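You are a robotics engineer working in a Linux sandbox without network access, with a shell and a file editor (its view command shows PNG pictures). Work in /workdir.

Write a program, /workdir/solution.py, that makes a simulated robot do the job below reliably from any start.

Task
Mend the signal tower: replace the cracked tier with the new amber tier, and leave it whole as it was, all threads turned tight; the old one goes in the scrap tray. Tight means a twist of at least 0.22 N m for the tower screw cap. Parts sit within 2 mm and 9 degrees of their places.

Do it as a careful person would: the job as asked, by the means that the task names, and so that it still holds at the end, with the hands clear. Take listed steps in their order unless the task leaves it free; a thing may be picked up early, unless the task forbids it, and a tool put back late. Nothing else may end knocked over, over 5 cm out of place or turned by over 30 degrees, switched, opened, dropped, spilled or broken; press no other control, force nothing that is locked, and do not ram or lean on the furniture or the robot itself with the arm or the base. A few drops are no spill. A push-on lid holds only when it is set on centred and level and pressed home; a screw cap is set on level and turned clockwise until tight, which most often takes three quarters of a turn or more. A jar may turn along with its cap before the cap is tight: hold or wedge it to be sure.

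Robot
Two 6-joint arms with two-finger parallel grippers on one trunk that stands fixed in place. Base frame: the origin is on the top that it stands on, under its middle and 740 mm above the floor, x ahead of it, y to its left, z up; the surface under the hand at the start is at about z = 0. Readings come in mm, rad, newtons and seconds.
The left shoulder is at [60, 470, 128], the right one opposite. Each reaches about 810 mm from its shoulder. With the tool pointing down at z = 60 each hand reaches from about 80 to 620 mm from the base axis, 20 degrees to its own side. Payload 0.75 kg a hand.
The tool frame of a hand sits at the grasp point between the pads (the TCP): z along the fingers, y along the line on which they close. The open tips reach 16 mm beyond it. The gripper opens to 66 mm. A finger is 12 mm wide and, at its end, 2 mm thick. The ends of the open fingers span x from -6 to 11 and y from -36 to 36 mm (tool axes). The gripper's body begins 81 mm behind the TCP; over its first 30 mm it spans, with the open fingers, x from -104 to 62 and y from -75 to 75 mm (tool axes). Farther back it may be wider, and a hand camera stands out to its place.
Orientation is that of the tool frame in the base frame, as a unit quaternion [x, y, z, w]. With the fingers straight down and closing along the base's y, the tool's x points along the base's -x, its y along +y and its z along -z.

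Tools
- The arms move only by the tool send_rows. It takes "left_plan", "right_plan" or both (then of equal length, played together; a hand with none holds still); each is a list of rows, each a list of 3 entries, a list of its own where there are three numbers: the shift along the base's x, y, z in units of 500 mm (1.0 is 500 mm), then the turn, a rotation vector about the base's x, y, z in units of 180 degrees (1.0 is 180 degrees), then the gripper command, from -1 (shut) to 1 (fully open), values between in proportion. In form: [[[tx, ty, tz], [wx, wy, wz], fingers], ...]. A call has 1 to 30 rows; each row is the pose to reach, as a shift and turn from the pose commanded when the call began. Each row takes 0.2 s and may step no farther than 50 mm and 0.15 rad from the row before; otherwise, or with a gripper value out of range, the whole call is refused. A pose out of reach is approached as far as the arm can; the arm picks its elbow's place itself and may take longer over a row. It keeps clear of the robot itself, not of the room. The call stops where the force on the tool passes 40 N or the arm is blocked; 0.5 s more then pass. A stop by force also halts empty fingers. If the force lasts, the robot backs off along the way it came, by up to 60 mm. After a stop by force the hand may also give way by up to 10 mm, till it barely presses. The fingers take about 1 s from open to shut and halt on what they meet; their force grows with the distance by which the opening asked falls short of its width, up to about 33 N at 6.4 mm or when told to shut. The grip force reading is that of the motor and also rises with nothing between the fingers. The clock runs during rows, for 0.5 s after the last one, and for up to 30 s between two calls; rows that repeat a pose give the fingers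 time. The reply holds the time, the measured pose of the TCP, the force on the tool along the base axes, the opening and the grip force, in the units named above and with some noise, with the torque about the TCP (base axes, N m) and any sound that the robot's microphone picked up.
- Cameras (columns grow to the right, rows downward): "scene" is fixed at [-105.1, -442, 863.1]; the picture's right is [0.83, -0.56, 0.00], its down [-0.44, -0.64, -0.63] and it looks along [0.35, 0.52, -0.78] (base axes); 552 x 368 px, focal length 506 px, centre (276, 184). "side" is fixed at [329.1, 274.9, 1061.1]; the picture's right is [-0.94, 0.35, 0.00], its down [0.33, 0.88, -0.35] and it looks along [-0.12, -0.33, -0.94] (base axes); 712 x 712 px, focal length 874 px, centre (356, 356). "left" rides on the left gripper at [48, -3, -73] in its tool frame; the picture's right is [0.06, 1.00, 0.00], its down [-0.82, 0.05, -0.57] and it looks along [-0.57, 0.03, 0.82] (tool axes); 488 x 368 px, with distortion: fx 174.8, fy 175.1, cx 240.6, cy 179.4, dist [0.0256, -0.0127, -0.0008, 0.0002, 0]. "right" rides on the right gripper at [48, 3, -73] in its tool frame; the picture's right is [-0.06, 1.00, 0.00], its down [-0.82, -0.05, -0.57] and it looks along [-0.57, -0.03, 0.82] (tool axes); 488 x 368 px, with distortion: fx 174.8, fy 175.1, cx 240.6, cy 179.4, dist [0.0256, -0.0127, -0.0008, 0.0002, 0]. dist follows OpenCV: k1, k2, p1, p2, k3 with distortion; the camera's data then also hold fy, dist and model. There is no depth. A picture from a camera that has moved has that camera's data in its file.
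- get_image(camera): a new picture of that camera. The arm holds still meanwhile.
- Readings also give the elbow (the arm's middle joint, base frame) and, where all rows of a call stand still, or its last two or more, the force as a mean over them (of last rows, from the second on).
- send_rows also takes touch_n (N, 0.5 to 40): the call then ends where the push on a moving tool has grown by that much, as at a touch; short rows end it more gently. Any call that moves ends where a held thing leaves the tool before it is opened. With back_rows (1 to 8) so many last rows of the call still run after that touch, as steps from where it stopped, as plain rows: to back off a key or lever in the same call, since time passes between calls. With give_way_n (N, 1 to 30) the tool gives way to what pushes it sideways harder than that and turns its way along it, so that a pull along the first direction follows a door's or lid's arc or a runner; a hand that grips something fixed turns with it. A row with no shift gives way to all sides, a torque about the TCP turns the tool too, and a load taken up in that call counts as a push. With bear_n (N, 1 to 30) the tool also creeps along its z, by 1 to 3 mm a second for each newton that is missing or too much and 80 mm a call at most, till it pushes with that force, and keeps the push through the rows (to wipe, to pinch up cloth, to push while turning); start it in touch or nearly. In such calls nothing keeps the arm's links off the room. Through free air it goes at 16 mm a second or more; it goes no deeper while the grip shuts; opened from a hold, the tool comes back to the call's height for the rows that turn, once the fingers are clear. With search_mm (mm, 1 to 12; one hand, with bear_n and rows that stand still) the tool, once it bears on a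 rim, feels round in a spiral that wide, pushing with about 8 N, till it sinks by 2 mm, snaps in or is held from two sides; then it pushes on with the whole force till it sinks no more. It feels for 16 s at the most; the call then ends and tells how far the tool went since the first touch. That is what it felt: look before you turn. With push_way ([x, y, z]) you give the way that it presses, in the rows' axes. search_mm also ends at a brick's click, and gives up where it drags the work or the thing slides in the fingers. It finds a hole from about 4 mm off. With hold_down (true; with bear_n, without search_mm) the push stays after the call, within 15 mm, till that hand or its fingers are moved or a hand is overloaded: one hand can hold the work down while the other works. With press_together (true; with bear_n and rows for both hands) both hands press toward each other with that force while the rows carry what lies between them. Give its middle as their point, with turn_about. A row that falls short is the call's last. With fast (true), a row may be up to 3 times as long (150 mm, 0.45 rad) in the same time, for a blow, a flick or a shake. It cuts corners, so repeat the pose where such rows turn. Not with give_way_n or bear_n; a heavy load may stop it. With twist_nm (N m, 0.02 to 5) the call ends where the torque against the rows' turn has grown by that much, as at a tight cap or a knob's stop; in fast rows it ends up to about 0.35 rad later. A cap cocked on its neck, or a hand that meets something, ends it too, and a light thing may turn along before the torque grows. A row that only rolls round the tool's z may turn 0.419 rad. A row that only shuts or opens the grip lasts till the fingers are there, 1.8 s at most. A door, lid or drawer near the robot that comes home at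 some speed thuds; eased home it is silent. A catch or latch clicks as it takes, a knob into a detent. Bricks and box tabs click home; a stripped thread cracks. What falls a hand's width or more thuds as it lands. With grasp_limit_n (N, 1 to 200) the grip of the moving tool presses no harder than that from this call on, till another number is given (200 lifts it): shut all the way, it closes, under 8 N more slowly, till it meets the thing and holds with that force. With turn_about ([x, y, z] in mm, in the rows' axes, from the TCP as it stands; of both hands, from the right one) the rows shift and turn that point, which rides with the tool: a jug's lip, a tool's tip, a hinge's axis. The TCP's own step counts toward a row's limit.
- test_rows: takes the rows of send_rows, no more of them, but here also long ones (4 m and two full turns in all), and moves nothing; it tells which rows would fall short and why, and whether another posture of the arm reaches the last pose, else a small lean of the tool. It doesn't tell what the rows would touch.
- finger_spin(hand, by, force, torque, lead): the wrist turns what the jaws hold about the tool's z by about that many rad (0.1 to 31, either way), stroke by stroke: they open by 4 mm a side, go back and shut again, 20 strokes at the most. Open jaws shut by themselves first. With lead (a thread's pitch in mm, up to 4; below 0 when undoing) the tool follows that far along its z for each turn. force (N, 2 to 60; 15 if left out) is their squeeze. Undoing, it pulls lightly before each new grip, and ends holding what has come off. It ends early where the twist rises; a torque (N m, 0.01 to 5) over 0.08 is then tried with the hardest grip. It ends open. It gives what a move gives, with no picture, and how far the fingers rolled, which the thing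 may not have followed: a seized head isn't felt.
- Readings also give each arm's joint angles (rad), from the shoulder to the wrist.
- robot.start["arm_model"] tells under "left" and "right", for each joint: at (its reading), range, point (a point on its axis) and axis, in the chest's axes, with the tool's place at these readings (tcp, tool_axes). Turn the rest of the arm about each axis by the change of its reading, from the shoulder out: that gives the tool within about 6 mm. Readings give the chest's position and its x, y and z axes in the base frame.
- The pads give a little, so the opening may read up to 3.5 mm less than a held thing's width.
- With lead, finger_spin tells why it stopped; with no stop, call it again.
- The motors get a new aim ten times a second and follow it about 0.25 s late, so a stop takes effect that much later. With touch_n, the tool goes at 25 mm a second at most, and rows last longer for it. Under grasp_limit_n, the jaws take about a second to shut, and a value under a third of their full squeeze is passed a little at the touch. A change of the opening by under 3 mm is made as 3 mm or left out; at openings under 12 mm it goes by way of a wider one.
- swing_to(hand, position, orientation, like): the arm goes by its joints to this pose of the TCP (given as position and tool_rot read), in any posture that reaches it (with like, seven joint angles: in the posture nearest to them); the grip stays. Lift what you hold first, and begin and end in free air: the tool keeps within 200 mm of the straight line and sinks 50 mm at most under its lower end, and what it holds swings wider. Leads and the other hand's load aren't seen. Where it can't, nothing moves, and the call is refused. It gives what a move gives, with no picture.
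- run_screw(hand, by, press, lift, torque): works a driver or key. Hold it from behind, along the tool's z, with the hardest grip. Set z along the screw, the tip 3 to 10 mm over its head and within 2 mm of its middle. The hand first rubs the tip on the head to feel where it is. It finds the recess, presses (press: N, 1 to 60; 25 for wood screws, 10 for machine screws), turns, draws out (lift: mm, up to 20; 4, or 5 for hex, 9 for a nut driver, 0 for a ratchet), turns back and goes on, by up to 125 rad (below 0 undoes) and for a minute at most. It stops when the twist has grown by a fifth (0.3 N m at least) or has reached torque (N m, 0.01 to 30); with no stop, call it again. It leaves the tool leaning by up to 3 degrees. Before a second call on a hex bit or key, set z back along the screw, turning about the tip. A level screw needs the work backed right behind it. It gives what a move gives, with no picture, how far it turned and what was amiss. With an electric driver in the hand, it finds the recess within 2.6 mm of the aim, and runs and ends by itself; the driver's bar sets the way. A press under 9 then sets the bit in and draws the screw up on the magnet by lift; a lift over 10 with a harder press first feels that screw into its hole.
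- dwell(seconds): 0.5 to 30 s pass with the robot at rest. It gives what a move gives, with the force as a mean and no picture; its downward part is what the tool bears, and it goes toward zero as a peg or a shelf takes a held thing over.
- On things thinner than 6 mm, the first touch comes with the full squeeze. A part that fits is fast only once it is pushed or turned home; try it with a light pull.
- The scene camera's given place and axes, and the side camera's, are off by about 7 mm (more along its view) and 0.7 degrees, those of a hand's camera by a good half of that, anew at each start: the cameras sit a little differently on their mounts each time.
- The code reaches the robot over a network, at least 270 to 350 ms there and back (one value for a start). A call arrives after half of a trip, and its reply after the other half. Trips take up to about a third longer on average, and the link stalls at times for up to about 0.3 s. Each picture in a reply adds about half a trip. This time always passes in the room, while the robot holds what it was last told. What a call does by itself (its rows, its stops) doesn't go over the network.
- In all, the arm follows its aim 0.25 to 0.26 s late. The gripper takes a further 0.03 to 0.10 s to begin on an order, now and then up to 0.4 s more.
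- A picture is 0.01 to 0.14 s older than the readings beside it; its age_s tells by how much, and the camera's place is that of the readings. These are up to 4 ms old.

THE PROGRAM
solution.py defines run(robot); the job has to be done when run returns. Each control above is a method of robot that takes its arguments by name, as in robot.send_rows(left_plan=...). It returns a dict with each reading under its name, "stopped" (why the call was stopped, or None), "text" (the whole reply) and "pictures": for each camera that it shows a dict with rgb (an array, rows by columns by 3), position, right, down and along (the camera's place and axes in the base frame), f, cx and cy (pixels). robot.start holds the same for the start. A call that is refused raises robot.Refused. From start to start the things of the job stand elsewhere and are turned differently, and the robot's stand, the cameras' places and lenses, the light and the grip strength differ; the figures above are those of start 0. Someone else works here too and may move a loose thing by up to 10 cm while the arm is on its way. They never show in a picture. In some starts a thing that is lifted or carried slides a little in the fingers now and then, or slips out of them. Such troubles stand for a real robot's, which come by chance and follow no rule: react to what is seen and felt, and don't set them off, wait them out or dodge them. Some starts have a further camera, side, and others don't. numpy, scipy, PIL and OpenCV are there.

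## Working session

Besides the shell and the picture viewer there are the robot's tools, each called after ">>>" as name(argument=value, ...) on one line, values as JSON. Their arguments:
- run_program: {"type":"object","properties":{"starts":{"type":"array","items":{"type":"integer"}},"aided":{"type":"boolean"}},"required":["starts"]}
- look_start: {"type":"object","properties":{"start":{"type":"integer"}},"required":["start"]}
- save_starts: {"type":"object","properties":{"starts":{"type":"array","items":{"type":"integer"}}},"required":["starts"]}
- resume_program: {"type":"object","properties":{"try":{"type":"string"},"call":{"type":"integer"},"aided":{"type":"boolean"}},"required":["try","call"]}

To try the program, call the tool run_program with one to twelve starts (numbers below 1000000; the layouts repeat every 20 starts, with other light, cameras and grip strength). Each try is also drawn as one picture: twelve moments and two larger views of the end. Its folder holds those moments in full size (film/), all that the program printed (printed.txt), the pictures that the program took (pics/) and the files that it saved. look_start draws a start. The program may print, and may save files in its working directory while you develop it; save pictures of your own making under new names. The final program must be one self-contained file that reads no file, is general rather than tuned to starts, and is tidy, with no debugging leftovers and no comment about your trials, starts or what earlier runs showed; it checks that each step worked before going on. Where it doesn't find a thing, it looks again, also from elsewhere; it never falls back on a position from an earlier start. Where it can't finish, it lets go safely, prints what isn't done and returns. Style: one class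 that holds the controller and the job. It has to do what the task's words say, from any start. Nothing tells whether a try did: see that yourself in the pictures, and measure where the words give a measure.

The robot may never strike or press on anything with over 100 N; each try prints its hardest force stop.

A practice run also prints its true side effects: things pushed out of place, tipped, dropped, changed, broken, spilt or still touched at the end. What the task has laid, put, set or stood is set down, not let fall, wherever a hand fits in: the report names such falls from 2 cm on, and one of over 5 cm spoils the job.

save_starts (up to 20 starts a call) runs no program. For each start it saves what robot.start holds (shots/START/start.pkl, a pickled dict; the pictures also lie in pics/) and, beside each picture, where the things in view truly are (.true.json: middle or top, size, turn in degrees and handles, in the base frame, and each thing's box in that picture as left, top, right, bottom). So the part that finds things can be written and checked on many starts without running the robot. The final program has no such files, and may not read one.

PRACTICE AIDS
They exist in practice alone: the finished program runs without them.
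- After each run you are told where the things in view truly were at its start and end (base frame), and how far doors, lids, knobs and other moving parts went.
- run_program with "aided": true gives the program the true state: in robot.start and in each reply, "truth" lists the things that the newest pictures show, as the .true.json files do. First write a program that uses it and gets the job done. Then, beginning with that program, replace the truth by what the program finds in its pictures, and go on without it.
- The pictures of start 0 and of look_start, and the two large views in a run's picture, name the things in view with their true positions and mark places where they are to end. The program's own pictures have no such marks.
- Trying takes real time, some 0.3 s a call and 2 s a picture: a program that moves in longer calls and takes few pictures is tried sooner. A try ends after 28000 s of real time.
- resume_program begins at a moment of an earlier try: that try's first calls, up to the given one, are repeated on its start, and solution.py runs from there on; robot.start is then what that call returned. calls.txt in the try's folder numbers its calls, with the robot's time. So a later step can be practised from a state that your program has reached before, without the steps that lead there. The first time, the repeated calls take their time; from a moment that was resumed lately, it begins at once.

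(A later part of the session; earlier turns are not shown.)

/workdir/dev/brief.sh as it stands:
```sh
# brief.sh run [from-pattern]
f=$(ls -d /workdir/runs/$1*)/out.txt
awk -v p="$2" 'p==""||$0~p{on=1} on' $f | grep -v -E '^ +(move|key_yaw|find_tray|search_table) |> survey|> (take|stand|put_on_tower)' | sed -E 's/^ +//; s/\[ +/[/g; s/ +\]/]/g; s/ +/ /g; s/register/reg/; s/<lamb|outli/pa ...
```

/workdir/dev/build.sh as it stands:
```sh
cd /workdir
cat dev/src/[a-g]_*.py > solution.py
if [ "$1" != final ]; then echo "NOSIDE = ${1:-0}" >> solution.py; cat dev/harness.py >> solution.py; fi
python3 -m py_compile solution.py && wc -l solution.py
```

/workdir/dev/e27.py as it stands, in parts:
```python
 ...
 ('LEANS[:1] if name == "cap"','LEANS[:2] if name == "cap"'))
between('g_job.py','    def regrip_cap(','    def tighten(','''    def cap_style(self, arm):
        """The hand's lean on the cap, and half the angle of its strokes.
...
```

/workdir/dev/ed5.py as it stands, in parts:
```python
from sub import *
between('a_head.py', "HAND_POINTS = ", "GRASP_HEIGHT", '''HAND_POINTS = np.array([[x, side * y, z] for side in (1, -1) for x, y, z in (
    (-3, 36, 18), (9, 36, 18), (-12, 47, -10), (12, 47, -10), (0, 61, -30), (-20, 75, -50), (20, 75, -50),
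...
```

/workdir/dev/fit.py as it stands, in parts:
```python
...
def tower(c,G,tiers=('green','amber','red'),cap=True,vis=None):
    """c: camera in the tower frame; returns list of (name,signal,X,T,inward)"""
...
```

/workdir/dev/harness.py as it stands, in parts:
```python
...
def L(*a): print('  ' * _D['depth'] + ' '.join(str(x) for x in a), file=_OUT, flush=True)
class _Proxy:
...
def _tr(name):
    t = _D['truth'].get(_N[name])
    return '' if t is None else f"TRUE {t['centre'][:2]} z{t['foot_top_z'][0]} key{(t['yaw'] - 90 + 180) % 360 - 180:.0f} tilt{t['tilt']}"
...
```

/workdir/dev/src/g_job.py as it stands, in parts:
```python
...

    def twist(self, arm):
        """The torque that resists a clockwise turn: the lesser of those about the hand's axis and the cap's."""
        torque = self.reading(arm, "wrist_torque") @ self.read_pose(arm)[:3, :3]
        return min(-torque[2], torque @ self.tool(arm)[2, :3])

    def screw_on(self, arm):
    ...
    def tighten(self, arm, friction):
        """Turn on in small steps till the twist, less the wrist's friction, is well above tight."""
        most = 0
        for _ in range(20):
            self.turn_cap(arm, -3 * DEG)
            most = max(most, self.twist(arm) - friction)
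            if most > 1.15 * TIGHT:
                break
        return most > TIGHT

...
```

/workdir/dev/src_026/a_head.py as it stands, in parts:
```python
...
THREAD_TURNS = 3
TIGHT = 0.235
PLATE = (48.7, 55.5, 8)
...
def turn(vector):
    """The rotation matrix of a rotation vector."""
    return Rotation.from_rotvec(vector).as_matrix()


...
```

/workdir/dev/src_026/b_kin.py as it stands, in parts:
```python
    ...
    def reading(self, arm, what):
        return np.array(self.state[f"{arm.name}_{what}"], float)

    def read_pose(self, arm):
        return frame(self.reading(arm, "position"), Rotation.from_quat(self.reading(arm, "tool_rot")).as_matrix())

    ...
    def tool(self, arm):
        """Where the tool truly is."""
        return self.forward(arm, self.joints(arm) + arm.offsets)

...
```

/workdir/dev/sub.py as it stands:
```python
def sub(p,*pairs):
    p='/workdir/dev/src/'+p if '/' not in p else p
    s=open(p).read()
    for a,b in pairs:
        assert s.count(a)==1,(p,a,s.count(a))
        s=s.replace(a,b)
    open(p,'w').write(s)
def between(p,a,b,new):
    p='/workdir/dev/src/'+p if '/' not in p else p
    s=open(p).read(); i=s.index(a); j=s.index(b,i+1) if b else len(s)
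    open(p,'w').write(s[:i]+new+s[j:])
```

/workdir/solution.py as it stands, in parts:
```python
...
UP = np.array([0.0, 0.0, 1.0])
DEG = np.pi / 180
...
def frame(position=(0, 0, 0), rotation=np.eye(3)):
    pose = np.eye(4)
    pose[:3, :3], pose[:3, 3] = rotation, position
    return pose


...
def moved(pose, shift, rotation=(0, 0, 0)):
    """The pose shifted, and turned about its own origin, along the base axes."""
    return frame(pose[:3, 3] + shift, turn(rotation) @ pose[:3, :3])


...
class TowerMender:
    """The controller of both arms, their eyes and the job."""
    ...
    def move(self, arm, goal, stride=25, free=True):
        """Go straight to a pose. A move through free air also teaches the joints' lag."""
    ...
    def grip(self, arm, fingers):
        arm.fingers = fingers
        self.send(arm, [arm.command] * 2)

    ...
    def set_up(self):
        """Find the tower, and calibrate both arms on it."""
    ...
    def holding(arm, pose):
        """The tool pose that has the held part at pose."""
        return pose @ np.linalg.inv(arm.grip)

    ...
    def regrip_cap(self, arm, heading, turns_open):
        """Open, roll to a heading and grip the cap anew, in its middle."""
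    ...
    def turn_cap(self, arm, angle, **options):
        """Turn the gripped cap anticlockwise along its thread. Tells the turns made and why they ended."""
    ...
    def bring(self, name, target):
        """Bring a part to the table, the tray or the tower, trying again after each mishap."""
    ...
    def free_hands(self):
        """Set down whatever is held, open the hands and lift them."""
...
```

```bash
cd /workdir; cat > dev/scen2.py <<'EOF'


def run(robot):
    m = TowerMender(_Proxy(robot))
    try:
        m.set_up(); x, y = m.tower[:2, 3]
        m.bring('cap', 'table')
        extra = x < 250
        if extra or x < 300:
            so = m.screw_on
            def screw_on(arm):
                g = arm.grip.copy(); arm.grip = arm.grip @ frame(3 * UP); so(arm)
            m.screw_on = screw_on
        m.bring('cap', 'tower')
        if extra:
            arm = [a for a in m.arms.values() if not a.parked][0]
            m.move(arm, m.holding(arm, moved(m.poses['cap'], 14 * UP))); m.move(arm, m.holding(arm, m.poses['cap']), 8)
            m.regrip_cap(arm, 60 * DEG, 0)
            for _ in range(14):
                m.turn_cap(arm, -2 * DEG); m.robot.get_image(camera='scene'); L(_tr('cap'))
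        m.free_hands()
    except Exception: traceback.print_exc(file=_OUT); print(traceback.format_exc()[-600:])
    print(f"calls {_D['n']} t {_D.get('t')}")
    pickle.dump((robot.start, _REC), open('log.pkl', 'wb'))
EOF
bash dev/build.sh 1; cat dev/scen2.py >> solution.py; python3 -m py_compile solution.py
```

```text
1661 solution.py
```

>>> run_program(starts=[29,49,55,20], aided=true)

```text
start 29: the program ran to its end; ended at 490 s after 231 calls; force stops 0; side effects: none; picture: runs/027_start29/film.png
truly, at the start (base frame, mm): green tier middle [320.0, 0.0, 65.0], turned -90.0 degrees; amber tier middle [360.0, -128.0, 23.0], turned 73.0 degrees; red tier middle [320.0, 0.0, 145.0], turned -90.0 degrees; tower screw cap middle [320.0, 0.0, 177.0], turned -90.0 degrees; cracked tier middle [320.0, 0.0, 105.0], turned -90.0 degrees; scrap top [370.0, 240.0, 4.0], turned -87.0 degrees; scrap tray middle [370.0, 240.0, 20.0], turned -87.0 degrees; purple tier middle [430.0, -225.0, 23.0], turned -20.0 degrees; blue tier middle [360.0, -300.0, 23.0], turned -120.0 degrees
truly, at the end (base frame, mm): green tier middle [320.0, 0.0, 65.0], turned -90.0 degrees; amber tier middle [360.0, -128.0, 23.0], turned 73.0 degrees; red tier middle [320.0, 0.0, 145.0], turned -90.0 degrees; tower screw cap middle [320.0, 0.0, 177.0], turned -32.0 degrees; cracked tier middle [320.0, 0.0, 105.0], turned -90.0 degrees; scrap top [370.0, 240.0, 4.0], turned -87.0 degrees; blue tier middle [360.0, -300.0, 23.0], turned -120.0 degrees; scrap tray middle [370.0, 240.0, 20.0], turned -87.0 degrees; purple tier middle [430.0, -225.0, 23.0], turned -20.0 degrees
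calls 231 t 489.9

start 49: the program ran to its end; ended at 548 s after 266 calls; force stops 0; side effects: none; picture: runs/027_start49/film.png
truly, at the start (base frame, mm): green tier middle [320.0, 0.0, 65.0], turned -90.0 degrees; amber tier middle [360.0, -128.0, 23.0], turned 73.0 degrees; red tier middle [320.0, 0.0, 145.0], turned -90.0 degrees; tower screw cap middle [320.0, 0.0, 177.0], turned -90.0 degrees; cracked tier middle [320.0, 0.0, 105.0], turned -90.0 degrees; scrap top [370.0, 240.0, 4.0], turned -87.0 degrees; scrap tray middle [370.0, 240.0, 20.0], turned -87.0 degrees; purple tier middle [430.0, -225.0, 23.0], turned -20.0 degrees; blue tier middle [360.0, -300.0, 23.0], turned -120.0 degrees
truly, at the end (base frame, mm): green tier middle [320.0, 0.0, 65.0], turned -90.0 degrees; amber tier middle [360.0, -128.0, 23.0], turned 73.0 degrees; red tier middle [320.0, 0.0, 145.0], turned -90.0 degrees; tower screw cap middle [320.0, 0.0, 177.0], turned -26.0 degrees; cracked tier middle [320.0, 0.0, 105.0], turned -90.0 degrees; scrap top [370.0, 240.0, 4.0], turned -87.0 degrees; blue tier middle [360.0, -300.0, 23.0], turned -120.0 degrees; scrap tray middle [370.0, 240.0, 20.0], turned -87.0 degrees; purple tier middle [430.0, -225.0, 23.0], turned -20.0 degrees
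calls 266 t 548.1

start 55: the program ran to its end; ended at 524 s after 254 calls; force stops 0; side effects: none; picture: runs/027_start55/film.png
truly, at the start (base frame, mm): green tier middle [270.0, 0.0, 65.0], turned -90.0 degrees; amber tier middle [289.0, -116.0, 23.0], turned 32.0 degrees; red tier middle [270.0, 0.0, 145.0], turned -90.0 degrees; tower screw cap middle [270.0, 0.0, 177.0], turned -90.0 degrees; cracked tier middle [270.0, 0.0, 105.0], turned -90.0 degrees; scrap top [320.0, 240.0, 4.0], turned -87.0 degrees; purple tier middle [380.0, -225.0, 23.0], turned -20.0 degrees; scrap tray middle [320.0, 240.0, 20.0], turned -87.0 degrees; blue tier middle [310.0, -300.0, 23.0], turned -120.0 degrees; signal tower leaflet middle [535.0, 196.0, 133.0], turned -79.0 degrees
truly, at the end (base frame, mm): green tier middle [270.0, 0.0, 65.0], turned -90.0 degrees; amber tier middle [289.0, -116.0, 23.0], turned 32.0 degrees; red tier middle [270.0, 0.0, 145.0], turned -90.0 degrees; tower screw cap middle [270.0, 0.0, 177.0], turned 127.0 degrees; cracked tier middle [270.0, 0.0, 105.0], turned -90.0 degrees; scrap top [320.0, 240.0, 4.0], turned -87.0 degrees; blue tier middle [310.0, -300.0, 23.0], turned -120.0 degrees; scrap tray middle [320.0, 240.0, 20.0], turned -87.0 degrees; purple tier middle [380.0, -225.0, 23.0], turned -20.0 degrees; signal tower leaflet middle [535.0, 196.0, 133.0], turned -79.0 degrees
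calls 254 t 523.7

start 20: the program ran to its end; ended at 452 s after 217 calls; force stops 0; side effects: none; picture: runs/027_start20/film.png
truly, at the start (base frame, mm): green tier middle [220.0, -50.0, 65.0], turned -90.0 degrees; amber tier middle [101.0, -24.0, 23.0], turned 144.0 degrees; red tier middle [220.0, -50.0, 145.0], turned -90.0 degrees; tower screw cap middle [220.0, -50.0, 177.0], turned -90.0 degrees; cracked tier middle [220.0, -50.0, 105.0], turned -90.0 degrees; scrap top [270.0, 190.0, 4.0], turned -87.0 degrees; scrap tray middle [270.0, 190.0, 20.0], turned -87.0 degrees; purple tier middle [330.0, -275.0, 23.0], turned -20.0 degrees; signal tower leaflet middle [551.0, 72.0, 133.0], turned -74.0 degrees; blue tier middle [260.0, -350.0, 23.0], turned -120.0 degrees
truly, at the end (base frame, mm): green tier middle [220.0, -50.0, 65.0], turned -90.0 degrees; amber tier middle [101.0, -24.0, 23.0], turned 144.0 degrees; red tier middle [220.0, -50.0, 145.0], turned -90.0 degrees; tower screw cap middle [220.0, -50.0, 177.0], turned 137.0 degrees; cracked tier middle [220.0, -50.0, 105.0], turned -90.0 degrees; scrap top [270.0, 190.0, 4.0], turned -87.0 degrees; blue tier middle [260.0, -350.0, 23.0], turned -120.0 degrees; purple tier middle [330.0, -275.0, 23.0], turned -20.0 degrees; scrap tray middle [270.0, 190.0, 20.0], turned -87.0 degrees
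calls 217 t 451.5
```

```bash
cd /workdir; bash dev/brief.sh 027_start29 "bring cap" 175 | grep -E "turn_cap|grip|search|screw|thread|feel|check_held|STOP|SOUND|EXC|inspect" | grep -v "grip #[0-9]* 1 " | head -90
```

```text
> inspect left cap #28 t48
inspect [321.2 2. 168.8] yaw-179.8 tilt0.0 TRUE [320.0, 0.0] z168.0 key-180 tilt0 tower [321.6 1.5]
grip #34 -1 l [321.8 1.7 190.9] h1 l12.3 s0.920 F[3. -6.3 0.9] Tz0.02 w52.5
> unscrew left #34 t62
turn_cap #35 59 made 61 l [320.9 1.8 191.7] h62 l12.1 s0.951 F[-3.6 9.4 -14.6] Tz-0.13 w52.3 twist -0.14 T[19.8 -13. 10.]
grip #42 -1 l [321.4 0.6 191.4] h-63 l12.3 s0.954 F[5.2 -9. 10.8] Tz-0.09 w53.1
turn_cap #43 123 made 128 l [323.2 1.6 191.8] h66 l12.2 s0.960 F[-7.3 18.1 -7.8] Tz-0.09 w53.1 twist -0.11 T[52.9 -0.9 0.]
grip #54 -1 l [321.5 1.2 194.5] h-63 l12.1 s0.956 F[-5.9 10.2 -0.3] Tz0.02 w52.2
turn_cap #55 123 made 128 l [322.5 1.6 194.5] h65 l12.0 s0.960 F[-6. 16.1 -9.3] Tz-0.10 w52.2 twist -0.12 T[47.2 -1.8 2.1]
grip #59 -1 l [322.4 2.5 191.2] h-63 l11.6 s0.954 F[5.2 -7.1 -0.5] Tz-0.02 w52.8
turn_cap #60 123 made 127 l [321.1 1.8 191.4] h65 l11.2 s0.957 F[-4.9 11.9 -10.] Tz-0.14 w52.8 twist -0.16 T[42.2 -12.2 7.7]
grip #64 -1 l [322.8 2.7 191.2] h-63 l11.7 s0.955 F[-0.4 -0.8 -0.5] Tz0.05 w52.2
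turn_cap #65 123 made 128 l [320.9 1.6 191.4] h65 l11.3 s0.958 F[-4.8 14.2 -8.5] Tz-0.09 w52.2 twist -0.11 T[51.4 10.4 1.]
grip #74 -1 l [322.5 2.5 193.7] h-63 l12.1 s0.955 F[-9.4 14.5 -10.3] Tz0.01 w53.1
turn_cap #75 123 made 128 l [320.9 1.6 193.9] h65 l11.8 s0.960 F[-6.2 14.9 -11.2] Tz-0.12 w53.1 twist -0.13 T[16.4 7.7 9.4]
grip #85 -1 l [321.9 1.5 191.1] h-63 l11.9 s0.954 F[2.9 -4.6 4.] Tz0.06 w52.3
turn_cap #86 123 made 127 l [322.3 1.7 191.5] h65 l11.7 s0.956 F[-3.8 10.5 -8.4] Tz-0.11 w52.3 twist -0.11 T[7. 16.3 9.8]
grip #92 -1 l [321.2 0.4 193.8] h-63 l12.1 s0.955 F[7.4 -9.6 7.6] Tz0.01 w52.8
turn_cap #93 123 made 127 l [323.1 1.3 194.3] h65 l12.1 s0.964 F[-6. 18. -12.1] Tz-0.12 w52.8 twist -0.14 T[38.5 0.7 5.6]
grip #97 -1 l [321.8 1.2 193.] h-63 l11.9 s0.956 F[5.1 -7.8 0.7] Tz-0.03 w52.5
turn_cap #98 123 made 127 l [322.6 1.7 193.1] h64 l11.6 s0.959 F[-4.4 13.5 -10.5] Tz-0.08 w52.5 twist -0.10 T[45.4 8.9 0.7]
feel #103 l [322.6 1.2 193.8] h64 l11.2 s0.968 F[-8.1 18.8 -11.9] Tz0.01 w52.5 miss[-0. 0.5 7.4][-1.3 -0.5 -0.5] left 7.4 drag 0.0
grip #107 -1 l [322.2 1.6 195.5] h-62 l12.2 s0.957 F[-5.3 5.2 -3.6] Tz0.02 w53.0
turn_cap #108 122 made 127 l [321.8 2.4 209.7] h64 l12.4 s0.964 F[-7.1 14.9 -7.3] Tz-0.06 w53.0 twist -0.07 T[17.9 -3.1 3.]
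feel #113 l [321.1 2. 217.6] h64 l12.5 s0.971 F[-7. 16.3 -8.2] Tz-0.03 w53.0 miss[0.7 0.4 0.1][-0.1 0.1 0.] left 0.1 drag 0.0
check_held True grip [5.2 -0.2 22.8] -> [169.7 -1.8 224.5] yaw165.2 tilt12.8 TRUE [169.0, -6.0] z219.0 key-169 tilt11
check_held True grip [5.2 -0.1 22.7] -> [161.4 39.5 47.5] yaw165.2 tilt0.5 TRUE [159.0, 37.0] z46.0 key-168 tilt2
feel #129 l [160.4 38.7 23.5] h2 l14.6 s0.664 F[-0.6 3.5 11.8] Tz0.00 w53.0 miss[-0.1 1.8 -9.2][0.6 0.2 0.4] left 9.2 drag 4.0
> inspect left cap #136 t275
inspect [160.6 38.4 -0.9] yaw164.6 tilt0.0 TRUE [157.0, 36.0] z0.0 key-169 tilt0 tower [322.4 1.1]
grip #143 -1 l [160.8 39.3 22.4] h-54 l11.7 s0.699 F[-0.1 0.9 0.1] Tz0.02 w53.0
> thread_on_rod left #144 t294
check_held True grip [4. -0.2 22.1] -> [320.7 0.7 199.2] yaw-135.4 tilt1.7 TRUE [319.0, -1.0] z198.0 key-109 tilt1
check_held True grip [3.9 -0.2 21.9] -> [323.8 2.6 185.4] yaw-134.7 tilt0.6 TRUE [322.0, 1.0] z185.0 key-108 tilt1
feel #162 l [321.8 2.6 193.5] h1 l13.6 s0.914 F[5.7 -12.3 8.3] Tz-0.02 w53.0 miss[0.1 -0.4 -6.3][0.6 0.2 0.4] left 6.3 drag 4.5
check_held True grip [4.2 -0. 22.2] -> [321.9 1.4 170.9] yaw-135.5 tilt1.1 TRUE [320.0, 0.0] z171.0 key-109 tilt0
> screw_on left #163 t320
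turn_cap #164 -61 made -63 l [322.8 2.9 194.3] h-62 l14.3 s0.949 F[-6.4 3.6 -13.8] Tz0.15 w53.0 twist 0.07 T[-27.8 -4.4 -7.5]
grip #171 -1 l [321.8 1.3 194.9] h63 l12.2 s0.958 F[2.6 -3.3 3.5] Tz-0.03 w52.2
turn_cap #172 -120 made -125 l [322.1 1.7 194.8] h-62 l12.9 s0.950 F[-10.1 11.9 -2.2] Tz0.11 w52.2 twist 0.10 T[-5.4 -18. -9.6]
grip #175 -1 l [321.6 1.1 193.3] h63 l12.0 s0.958 F[2.4 -5.1 13.5] Tz-0.03 w52.6
turn_cap #176 -120 made -125 l [322.2 1.6 192.8] h-62 l12.2 s0.951 F[-8.5 12.5 0.] Tz0.09 w52.6 twist -0.00 T[-38.7 -2.4 0.3]
grip #180 -1 l [321.8 1.2 192.7] h63 l12.1 s0.956 F[1.4 -2.1 -1.5] Tz0.01 w53.0
turn_cap #181 -120 made -125 l [322.1 1.9 192.6] h-63 l12.2 s0.951 F[-6.8 7.8 -5.2] Tz0.10 w53.1 twist -0.04 T[-59.2 -8.8 4.5]
grip #185 -1 l [322. 1.3 192.4] h63 l12.0 s0.956 F[-0.7 3.3 -0.6] Tz-0.05 w52.2
turn_cap #186 -120 made -125 l [322. 1.7 192.3] h-63 l12.1 s0.952 F[-7.3 7.2 -5.1] Tz0.11 w52.2 twist -0.05 T[-65.1 -6.6 4.8]
grip #189 -1 l [322.3 1.2 193.3] h63 l12.0 s0.956 F[-5.3 14.8 -1.6] Tz-0.05 w52.6
turn_cap #190 -120 made -125 l [322.1 1.3 192.6] h-62 l11.9 s0.953 F[-8.1 9.4 -0.9] Tz0.11 w52.6 twist -0.06 T[-69.6 -11.2 5.7]
grip #194 -1 l [321.4 1.4 192.4] h63 l12.0 s0.955 F[-4.4 6.9 0.9] Tz0.03 w53.1
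turn_cap #195 -120 made -125 l [322.3 2. 192.3] h-62 l12.2 s0.950 F[-8.6 11.8 -3.8] Tz0.11 w53.1 twist 0.03 T[-34.7 -10.5 -2.5]
grip #201 -1 l [323. 1.4 191.6] h63 l12.3 s0.954 F[0.1 2.7 -0.1] Tz-0.08 w52.3
turn_cap #202 -120 made -126 l [321.7 0.8 191.3] h-63 l12.4 s0.952 F[-8.4 9.9 -2.8] Tz0.09 w52.3 twist -0.03 T[-48.8 -4.1 3.1]
grip #206 -1 l [321.8 1.2 191.3] h63 l12.0 s0.957 F[-2.8 4.3 0.3] Tz0.00 w52.6
turn_cap #207 -120 made -126 l [322.2 1.8 190.6] h-62 l12.5 s0.948 F[-8.3 11. -3.4] Tz0.09 w52.6 twist -0.06 T[-61.1 -9.1 6.2]
grip #211 -1 l [322.1 1.2 191.6] h63 l12.2 s0.954 F[4.9 -13.1 11.3] Tz0.06 w53.0
# 212 send_rows {'twist_nm': 0.15} t460.4 STOP stopped in row 10 (left hand): the torque grew by the amount asked; the commanded pose is now the measured one | left joints all
turn_cap #213 -120 made -76 l [322.2 1. 191.4] h-13 l12.2 s0.924 F[-3.2 2.8 -0.5] Tz0.05 w53.0 twist -0.01 T[-23.8 -21.1 0.9]
grip #224 -1 l [322.2 1.3 190.3] h32 l11.8 s0.932 F[-0.8 0.7 -0.3] Tz0.00 w53.1
turn_cap #225 -3 made -1 l [322.3 1.2 190.3] h31 l11.7 s0.932 F[3.3 -7.1 6.6] Tz0.54 w53.1 twist 0.50 T[-30.3 15.4 -50.1]
> inspect left cap #226 t480
inspect [321.5 1.4 168.4] yaw-179.9 tilt0.0 TRUE [320.0, 0.0] z168.0 key-122 tilt0 tower [321.8 1.2]
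```

```bash
cd /workdir; bash dev/brief.sh 027_start20 "screw_on" 175 | grep -E "turn_cap|grip|search|screw|thread|feel|check_held|STOP|SOUND|EXC|inspect|TRUE" | grep -v "grip #[0-9]* 1 " | head -70
```

```text
> screw_on right #125 t269
turn_cap #126 0 made 0 r [218.1 -47.8 193.3] h-54 l1.2 s0.860 F[4. 11.3 7.5] Tz-0.08 w52.5 twist -0.08 T[61.9 4.2 6.3]
grip #138 -1 r [219.4 -46.3 194.5] h150 l0.2 s0.866 F[0. -2.9 1.1] Tz0.05 w52.5
turn_cap #140 -300 made -299 r [218.4 -45.7 193.8] h-149 l0.4 s0.866 F[1.2 3.9 0.6] Tz0.06 w52.2 twist 0.05 T[-14.5 -6.8 -5.4]
grip #148 -1 r [218.9 -46.9 193.] h150 l0.3 s0.865 F[1.4 -0.1 -0.1] Tz0.01 w52.5
turn_cap #150 -300 made -300 r [218.9 -46.9 192.6] h-150 l0.2 s0.865 F[-0.2 -5.7 -0.1] Tz0.03 w52.5 twist 0.07 T[69.4 -2.2 -6.9]
grip #157 -1 r [218.9 -47.1 191.7] h150 l0.2 s0.864 F[1.7 4.3 0.] Tz0.03 w52.2
turn_cap #159 -300 made -299 r [218.8 -46.9 191.1] h-150 l0.1 s0.863 F[1.9 3.5 -0.3] Tz0.08 w52.2 twist 0.10 T[31.1 -28.4 -9.8]
grip #165 -1 r [219.7 -46.6 191.2] h150 l0.2 s0.864 F[0. 1.5 -0.1] Tz-0.02 w52.2
# 167 send_rows {'twist_nm': 0.15} t389.2 STOP stopped in row 5 (right hand): the torque grew by the amount asked; the commanded pose is now the measured one | right joints al
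turn_cap #168 -300 made -262 r [217.7 -46.6 190.6] h-112 l0.2 s0.863 F[1.7 0.5 0.6] Tz0.01 w52.2 twist 0.02 T[19.1 3.3 -2.]
grip #171 -1 r [218.5 -46.6 190.9] h30 l0.1 s0.864 F[-2.8 -7.5 -4.5] Tz-0.01 w52.9
turn_cap #172 -3 made -0 r [218.5 -46.6 190.9] h30 l0.0 s0.863 F[0.7 -1.3 0.1] Tz0.67 w52.9 twist 0.70 T[-48.8 8.6 -69.7]
> inspect right cap #173 t402
inspect [218.1 -47.2 168.3] yaw-179.5 tilt0.0 TRUE [220.0, -50.0] z168.0 key56 tilt0 tower [218.1 -46.9]
grip #185 -1 r [218.2 -47.2 191.2] h60 l0.1 s0.862 F[2. 5.5 2.8] Tz0.00 w52.2
turn_cap #186 -2 made 0 r [218.2 -47.2 191.2] h60 l0.1 s0.862 F[3.7 5.7 4.5] Tz0.51 w52.2 twist 0.51 T[-4.8 -9.4 -51.5]
TRUE [220.0, -50.0] z168.0 key56 tilt0
turn_cap #188 -2 made -1 r [218.2 -47.2 191.2] h59 l0.2 s0.862 F[4.2 4.4 3.3] Tz0.75 w52.2 twist 0.75 T[5.6 -8.5 -75.]
TRUE [220.0, -50.0] z168.0 key55 tilt0
turn_cap #190 -2 made -2 r [218.1 -47.2 191.2] h57 l0.1 s0.862 F[0.6 0.4 0.4] Tz0.82 w52.2 twist 0.83 T[-10.7 -11. -82.8]
TRUE [220.0, -50.0] z168.0 key54 tilt0
turn_cap #192 -2 made -2 r [218.1 -47.2 191.2] h56 l0.2 s0.862 F[4.5 4.4 1.5] Tz0.87 w52.2 twist 0.89 T[-41.5 -6.4 -89.3]
TRUE [220.0, -50.0] z168.0 key52 tilt0
turn_cap #194 -2 made -2 r [218.1 -47.2 191.2] h54 l0.1 s0.862 F[0.8 -1.2 -0.6] Tz0.96 w52.2 twist 0.97 T[-9.3 -14.1 -96.8]
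TRUE [220.0, -50.0] z168.0 key50 tilt0
turn_cap #196 -2 made -2 r [218.1 -47.2 191.2] h52 l0.2 s0.862 F[2.7 0.6 0.] Tz1.05 w52.2 twist 1.06 T[-15.6 -2.4 -105.9]
TRUE [220.0, -50.0] z168.0 key49 tilt0
turn_cap #198 -2 made -2 r [218.1 -47.1 191.2] h50 l0.3 s0.862 F[2. 0.2 0.3] Tz1.07 w52.5 twist 1.07 T[-6.6 6.9 -107.4]
TRUE [220.0, -50.0] z168.0 key48 tilt0
turn_cap #200 -2 made -2 r [218.1 -47.1 191.2] h48 l0.2 s0.862 F[1.8 0.9 0.3] Tz0.97 w52.5 twist 0.97 T[1.3 -1.1 -97.1]
TRUE [220.0, -50.0] z168.0 key47 tilt0
turn_cap #202 -2 made -2 r [218.1 -47.1 191.2] h46 l0.2 s0.862 F[1.6 1.2 0.5] Tz0.91 w52.5 twist 0.91 T[-3. -1.8 -91.3]
TRUE [220.0, -50.0] z168.0 key47 tilt0
turn_cap #204 -2 made -2 r [218.1 -47.1 191.2] h43 l0.2 s0.862 F[1.2 -0.1 0.1] Tz0.88 w52.5 twist 0.88 T[3.5 -8.8 -87.9]
TRUE [220.0, -50.0] z168.0 key47 tilt0
turn_cap #206 -2 made -2 r [218.2 -47.1 191.2] h41 l0.3 s0.862 F[1.6 0.4 0.2] Tz0.79 w52.5 twist 0.79 T[-5.3 -0. -79.4]
TRUE [220.0, -50.0] z168.0 key47 tilt0
turn_cap #208 -2 made -3 r [218.2 -47.5 191.3] h38 l0.3 s0.862 F[-0.1 -1.2 0.8] Tz0.56 w52.2 twist 0.55 T[20.9 -13.1 -54.9]
TRUE [220.0, -50.0] z168.0 key47 tilt0
turn_cap #210 -2 made -2 r [218.2 -47.5 191.3] h37 l0.3 s0.862 F[1.4 -0.4 0.] Tz0.67 w52.2 twist 0.67 T[7.6 -12.8 -66.6]
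TRUE [220.0, -50.0] z168.0 key47 tilt0
turn_cap #212 -2 made -2 r [218.2 -47.5 191.3] h35 l0.3 s0.862 F[-0.2 -0.5 -0.5] Tz0.80 w52.2 twist 0.80 T[7.8 -13.1 -79.6]
TRUE [220.0, -50.0] z168.0 key47 tilt0
```

```bash
cd /workdir; for s in 49 55; do bash dev/brief.sh 027_start$s "bring cap" 150 | grep -E "turn_cap|search|screw|thread|feel|STOP|SOUND|EXC" | cut -c1-120; done; cat runs/027_start*/printed.txt
```

```text
> unscrew left #42 t75
turn_cap #43 59 made 61 l [321.2 1.3 194.] h62 l11.7 s0.955 F[-6. 15. -1.2] Tz-0.09 w52.1 twist -0.09 T[8.3 3.2 7.7]
turn_cap #55 123 made 128 l [321.5 1.3 191.8] h65 l11.6 s0.955 F[-6. 13.8 -6.4] Tz-0.08 w52.8 twist -0.09 T[14.7 8.8 5.6
turn_cap #63 123 made 128 l [322. 1.3 192.9] h65 l11.5 s0.959 F[-7.2 18.5 -8.2] Tz-0.09 w52.1 twist -0.12 T[70.3 6.4 -2.
turn_cap #73 123 made 128 l [321.7 1. 190.7] h65 l11.5 s0.958 F[-6.6 15.5 -9.] Tz-0.05 w52.8 twist -0.08 T[70.3 -3.6 -6.
turn_cap #81 123 made 128 l [320.6 1.2 192.1] h65 l11.4 s0.955 F[-6.8 13.9 -6.9] Tz-0.10 w52.4 twist -0.13 T[78.7 -14.1 
turn_cap #88 123 made 127 l [321.1 1.2 193.6] h64 l11.0 s0.961 F[-7.4 19.1 -12.3] Tz-0.09 w52.8 twist -0.12 T[71.1 9.8 -
turn_cap #100 123 made 128 l [321.9 1.1 190.9] h65 l11.5 s0.957 F[-6.6 15.9 -10.2] Tz-0.08 w52.1 twist -0.11 T[76.5 -15.
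turn_cap #104 123 made 127 l [321.4 1.1 193.4] h65 l11.5 s0.959 F[-7. 16. -9.9] Tz-0.08 w52.6 twist -0.11 T[72.5 -0.8 -3
turn_cap #114 122 made 127 l [322.2 1.2 191.9] h64 l11.1 s0.959 F[-7.2 17.2 -0.9] Tz-0.10 w52.6 twist -0.11 T[20.5 15.1 
feel #118 l [322.3 1. 191.9] h64 l11.0 s0.962 F[-9.3 20.4 -7.4] Tz-0.04 w52.6 miss[-0.1 0.2 8.][-0.6 -0.1 -0.1] left 8.0
turn_cap #124 122 made 127 l [320.4 2.1 205.4] h64 l11.8 s0.962 F[-6.7 15.5 -7.2] Tz-0.07 w52.6 twist -0.08 T[17.9 1. 4.
feel #129 l [320.3 1.9 212.3] h64 l11.6 s0.971 F[-7. 16.3 -7.1] Tz-0.05 w52.6 miss[0.1 0.2 1.1][-0.4 -0.3 -0.1] left 1.1
feel #140 l [160. 43.2 22.] h2 l13.5 s0.662 F[-1.1 5.6 11.2] Tz-0.08 w52.6 miss[0. -2.1 -8.8][-0.1 -0.1 -0.5] left 8.8 d
> thread_on_rod left #156 t319
feel #173 l [321.5 1.5 193.4] h0 l13.5 s0.915 F[8. -13.2 7.6] Tz-0.04 w52.4 miss[0.2 -0.6 -6.][0.5 0.1 -0.] left 6.0 dra
> screw_on left #174 t344
turn_cap #175 -60 made -63 l [321.7 1.3 194.1] h-63 l13.9 s0.950 F[-6.1 4.5 -12.4] Tz0.11 w52.4 twist 0.01 T[-36.8 -10.9
turn_cap #183 -120 made -125 l [321.5 1.1 193.4] h-63 l12.7 s0.951 F[-7.3 8.7 -3.1] Tz0.12 w52.6 twist 0.02 T[-37.5 -14.
turn_cap #195 -120 made -124 l [321.4 1.1 195.4] h-62 l12.6 s0.951 F[-6.1 6.4 0.3] Tz0.12 w52.8 twist 0.13 T[34.2 -11.4 
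turn_cap #207 -120 made -125 l [321.4 1.1 193.5] h-62 l12.7 s0.950 F[-7.5 9.9 -2.5] Tz0.16 w52.4 twist 0.16 T[-3.7 10.8 
turn_cap #218 -120 made -125 l [321.3 0.9 193.9] h-62 l12.5 s0.951 F[-6.1 5.8 -1.2] Tz0.12 w52.6 twist 0.12 T[30.6 -18.6
turn_cap #223 -120 made -125 l [321. -0. 192.3] h-62 l12.5 s0.951 F[-6.9 7.9 -4.3] Tz0.13 w52.8 twist 0.13 T[18.3 -16.5 
turn_cap #229 -120 made -125 l [321.7 1.8 192.7] h-62 l12.5 s0.948 F[-8.5 7.7 -4.8] Tz0.15 w51.9 twist 0.09 T[-22.7 -24.
turn_cap #233 -120 made -125 l [321.3 1.2 192.7] h-62 l12.4 s0.951 F[-9.4 13.8 -0.1] Tz0.14 w52.8 twist 0.06 T[-35.1 -0.
turn_cap #238 -120 made -126 l [321.4 1. 190.6] h-63 l12.1 s0.950 F[-9.1 10.7 -6.6] Tz0.11 w52.6 twist -0.02 T[-55.1 -9.
# 246 send_rows {'twist_nm': 0.15} t518.1 STOP stopped in row 8 (left hand): the torque grew by the amount asked; the co
turn_cap #247 -120 made -57 l [321.5 0.4 189.8] h6 l12.1 s0.922 F[6.2 -8.5 9.6] Tz0.00 w52.1 twist 0.02 T[8.1 47.3 -3.3]
turn_cap #259 -3 made -2 l [319.4 2.2 189.7] h30 l11.7 s0.927 F[6.7 -15.7 4.3] Tz0.23 w52.1 twist 0.20 T[-23.1 15.4 -19.
turn_cap #260 -3 made -3 l [319.5 2.3 189.6] h27 l11.8 s0.925 F[5.6 -13.4 3.6] Tz0.36 w52.1 twist 0.35 T[-9.3 6.7 -35.2]
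> unscrew left #42 t71
turn_cap #43 6 made 5 l [271.7 -0.3 191.3] h59 l11.8 s0.921 F[-3.9 13.6 -4.5] Tz-0.22 w52.4 twist -0.22 T[11.4 -20.2 19.
turn_cap #49 124 made 131 l [271.8 -0.2 190.2] h67 l11.3 s0.926 F[-3.4 12.5 -6.6] Tz-0.07 w52.9 twist -0.08 T[70.7 -12.4
turn_cap #56 124 made 130 l [271.2 -0.1 191.7] h66 l11.7 s0.923 F[-0.9 9.2 -15.5] Tz-0.12 w52.4 twist -0.13 T[48.6 -17.3
turn_cap #63 124 made 131 l [271.2 -0.3 190.7] h67 l11.7 s0.925 F[-1.9 6.8 -5.4] Tz-0.09 w52.7 twist -0.09 T[47.1 -19.9 
turn_cap #68 124 made 130 l [271.6 -0.3 191.5] h67 l11.5 s0.928 F[-3.1 13.4 -6.5] Tz-0.08 w52.4 twist -0.09 T[74.7 -15.6
turn_cap #76 124 made 130 l [271.8 -0.2 194.1] h67 l11.5 s0.929 F[-3.9 14.4 -9.9] Tz-0.09 w52.9 twist -0.10 T[66.5 -2.5 
turn_cap #81 124 made 130 l [271.5 -0.2 193.] h67 l11.8 s0.926 F[-4.2 12.6 -10.2] Tz-0.14 w52.1 twist -0.14 T[39.5 -11.7
turn_cap #88 124 made 130 l [270.7 -0.1 192.9] h67 l11.7 s0.926 F[-3.6 12.4 -10.7] Tz-0.09 w52.7 twist -0.10 T[41.1 2.3 
turn_cap #96 124 made 130 l [271.5 -0.1 192.7] h67 l12.0 s0.927 F[-3.5 10.9 -6.8] Tz-0.09 w52.1 twist -0.09 T[45.8 -25.9
feel #100 l [271.5 -0.2 193.] h67 l11.7 s0.932 F[-3.9 15.3 -6.7] Tz-0.03 w52.1 miss[-0. 0.2 7.7][-0.8 -0.3 -0.6] left 7.
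turn_cap #105 124 made 130 l [269.6 1.7 201.2] h67 l12.1 s0.925 F[-4.9 14.8 -6.4] Tz-0.07 w52.9 twist -0.07 T[22.8 -3.8 
feel #110 l [269.5 1.2 209.2] h67 l12.2 s0.932 F[-2.8 8.4 -3.3] Tz0.00 w52.9 miss[0.1 0.5 -0.][0. 0.1 -0.1] left -0.0 dr
feel #124 l [139.6 100.5 21.2] h5 l15.2 s0.556 F[0.3 1.5 14.3] Tz0.14 w52.7 miss[-0. 1.8 -8.8][0.5 -0.1 -0.1] left 8.8 d
> thread_on_rod right #143 t293
feel #161 r [268.9 -1.3 193.5] h-40 l15.0 s0.888 F[3. 8.4 13.5] Tz-0.03 w52.4 miss[0.2 -0.4 -5.9][-0.5 0.3 -0.4] left 5.
> screw_on right #162 t320
turn_cap #163 0 made 0 r [268.8 -1.4 193.1] h-40 l15.0 s0.888 F[2.9 9.2 12.5] Tz-0.04 w52.4 twist -0.05 T[29.9 27.1 -2.3
turn_cap #168 -120 made -127 r [271.5 -0.3 195.3] h-63 l11.8 s0.926 F[-5.4 -16.4 -7.5] Tz0.10 w52.1 twist -0.02 T[-67.1 
turn_cap #177 -120 made -127 r [271.4 -0.3 193.1] h-63 l11.3 s0.926 F[-5. -17.5 -11.] Tz0.09 w52.9 twist -0.02 T[-67.6 -
turn_cap #185 -120 made -128 r [271.5 -0.2 193.] h-64 l11.8 s0.925 F[-2.7 -12.8 -7.3] Tz0.06 w52.1 twist -0.05 T[-60.7 -
turn_cap #197 -120 made -127 r [271.2 -0.4 193.3] h-63 l11.5 s0.924 F[-4.5 -14.5 -9.7] Tz0.06 w52.4 twist -0.04 T[-57.6 
turn_cap #202 -120 made -127 r [272.3 -0.3 193.7] h-64 l11.3 s0.926 F[-4.2 -14.9 -8.3] Tz0.09 w52.9 twist -0.04 T[-77. -
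turn_cap #209 -120 made -127 r [271.3 -0.5 191.5] h-63 l11.9 s0.921 F[-3.5 -9.5 -6.4] Tz0.10 w52.1 twist 0.10 T[-1.5 10.
turn_cap #220 -120 made -127 r [271.4 -0.3 191.] h-64 l11.3 s0.924 F[-3.1 -13.1 -7.6] Tz0.07 w52.7 twist -0.05 T[-74. -4
turn_cap #227 -120 made -127 r [271.3 -0.4 192.1] h-63 l11.3 s0.924 F[-1.4 -10.1 -15.1] Tz0.07 w52.9 twist -0.02 T[-52.5
turn_cap #234 -120 made -126 r [270.7 -0.4 191.8] h-63 l11.4 s0.923 F[-1.7 -8.9 -6.5] Tz0.21 w52.1 twist 0.17 T[-26.2 11
# 240 send_rows {'twist_nm': 0.15} t503.1 STOP stopped in row 3 (right hand): the torque grew by the amount asked; the c
turn_cap #241 -120 made -17 r [271. -0.2 191.7] h47 l12.1 s0.911 F[-2. -2.6 -1.3] Tz0.07 w52.4 twist 0.02 T[-21.8 -7.3 -
turn_cap #245 -3 made -2 r [270.8 0.5 191.4] h31 l12.2 s0.898 F[7.4 11.8 3.8] Tz0.37 w52.9 twist 0.25 T[-52.6 19.7 -25.4
turn_cap #246 -3 made -3 r [270.8 0.5 191.5] h28 l12.1 s0.897 F[8.8 12.8 3.6] Tz0.44 w52.9 twist 0.28 T[-74.6 23.3 -27.6
turn_cap #247 -3 made -4 r [270.8 0.5 191.5] h24 l12.4 s0.894 F[8.8 13.8 3.7] Tz0.50 w52.9 twist 0.31 T[-88.1 17.1 -30.8
turn_cap #248 -3 made -3 r [270.9 0.5 191.5] h22 l12.0 s0.895 F[3.4 4.2 0.2] Tz0.61 w52.9 twist 0.51 T[-51.2 12.2 -50.9]
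calls 217 t 451.5
calls 231 t 489.9
calls 266 t 548.1
calls 254 t 523.7
```

```bash
cd /workdir; cat > dev/e28.py <<'EOF'
from sub import *
between('g_job.py','    def twist(','    def screw_on(','''    def twist(self, arm):
        """The torque about the true vertical that resists a clockwise turn."""
        return self.reading(arm, "wrist_torque") @ self.read_pose(arm)[:3, :3] @ self.tool(arm)[2, :3]

''')
sub('g_job.py',('if most > 1.15 * TIGHT:','if most > 1.7 * TIGHT:'),('return most > TIGHT','return most > 1.15 * TIGHT'))
sub('a_head.py',('TIGHT = 0.235','TIGHT = 0.22'))
EOF
PYTHONPATH=dev python3 dev/e28.py && bash dev/build.sh 1
```

```text
1660 solution.py
```

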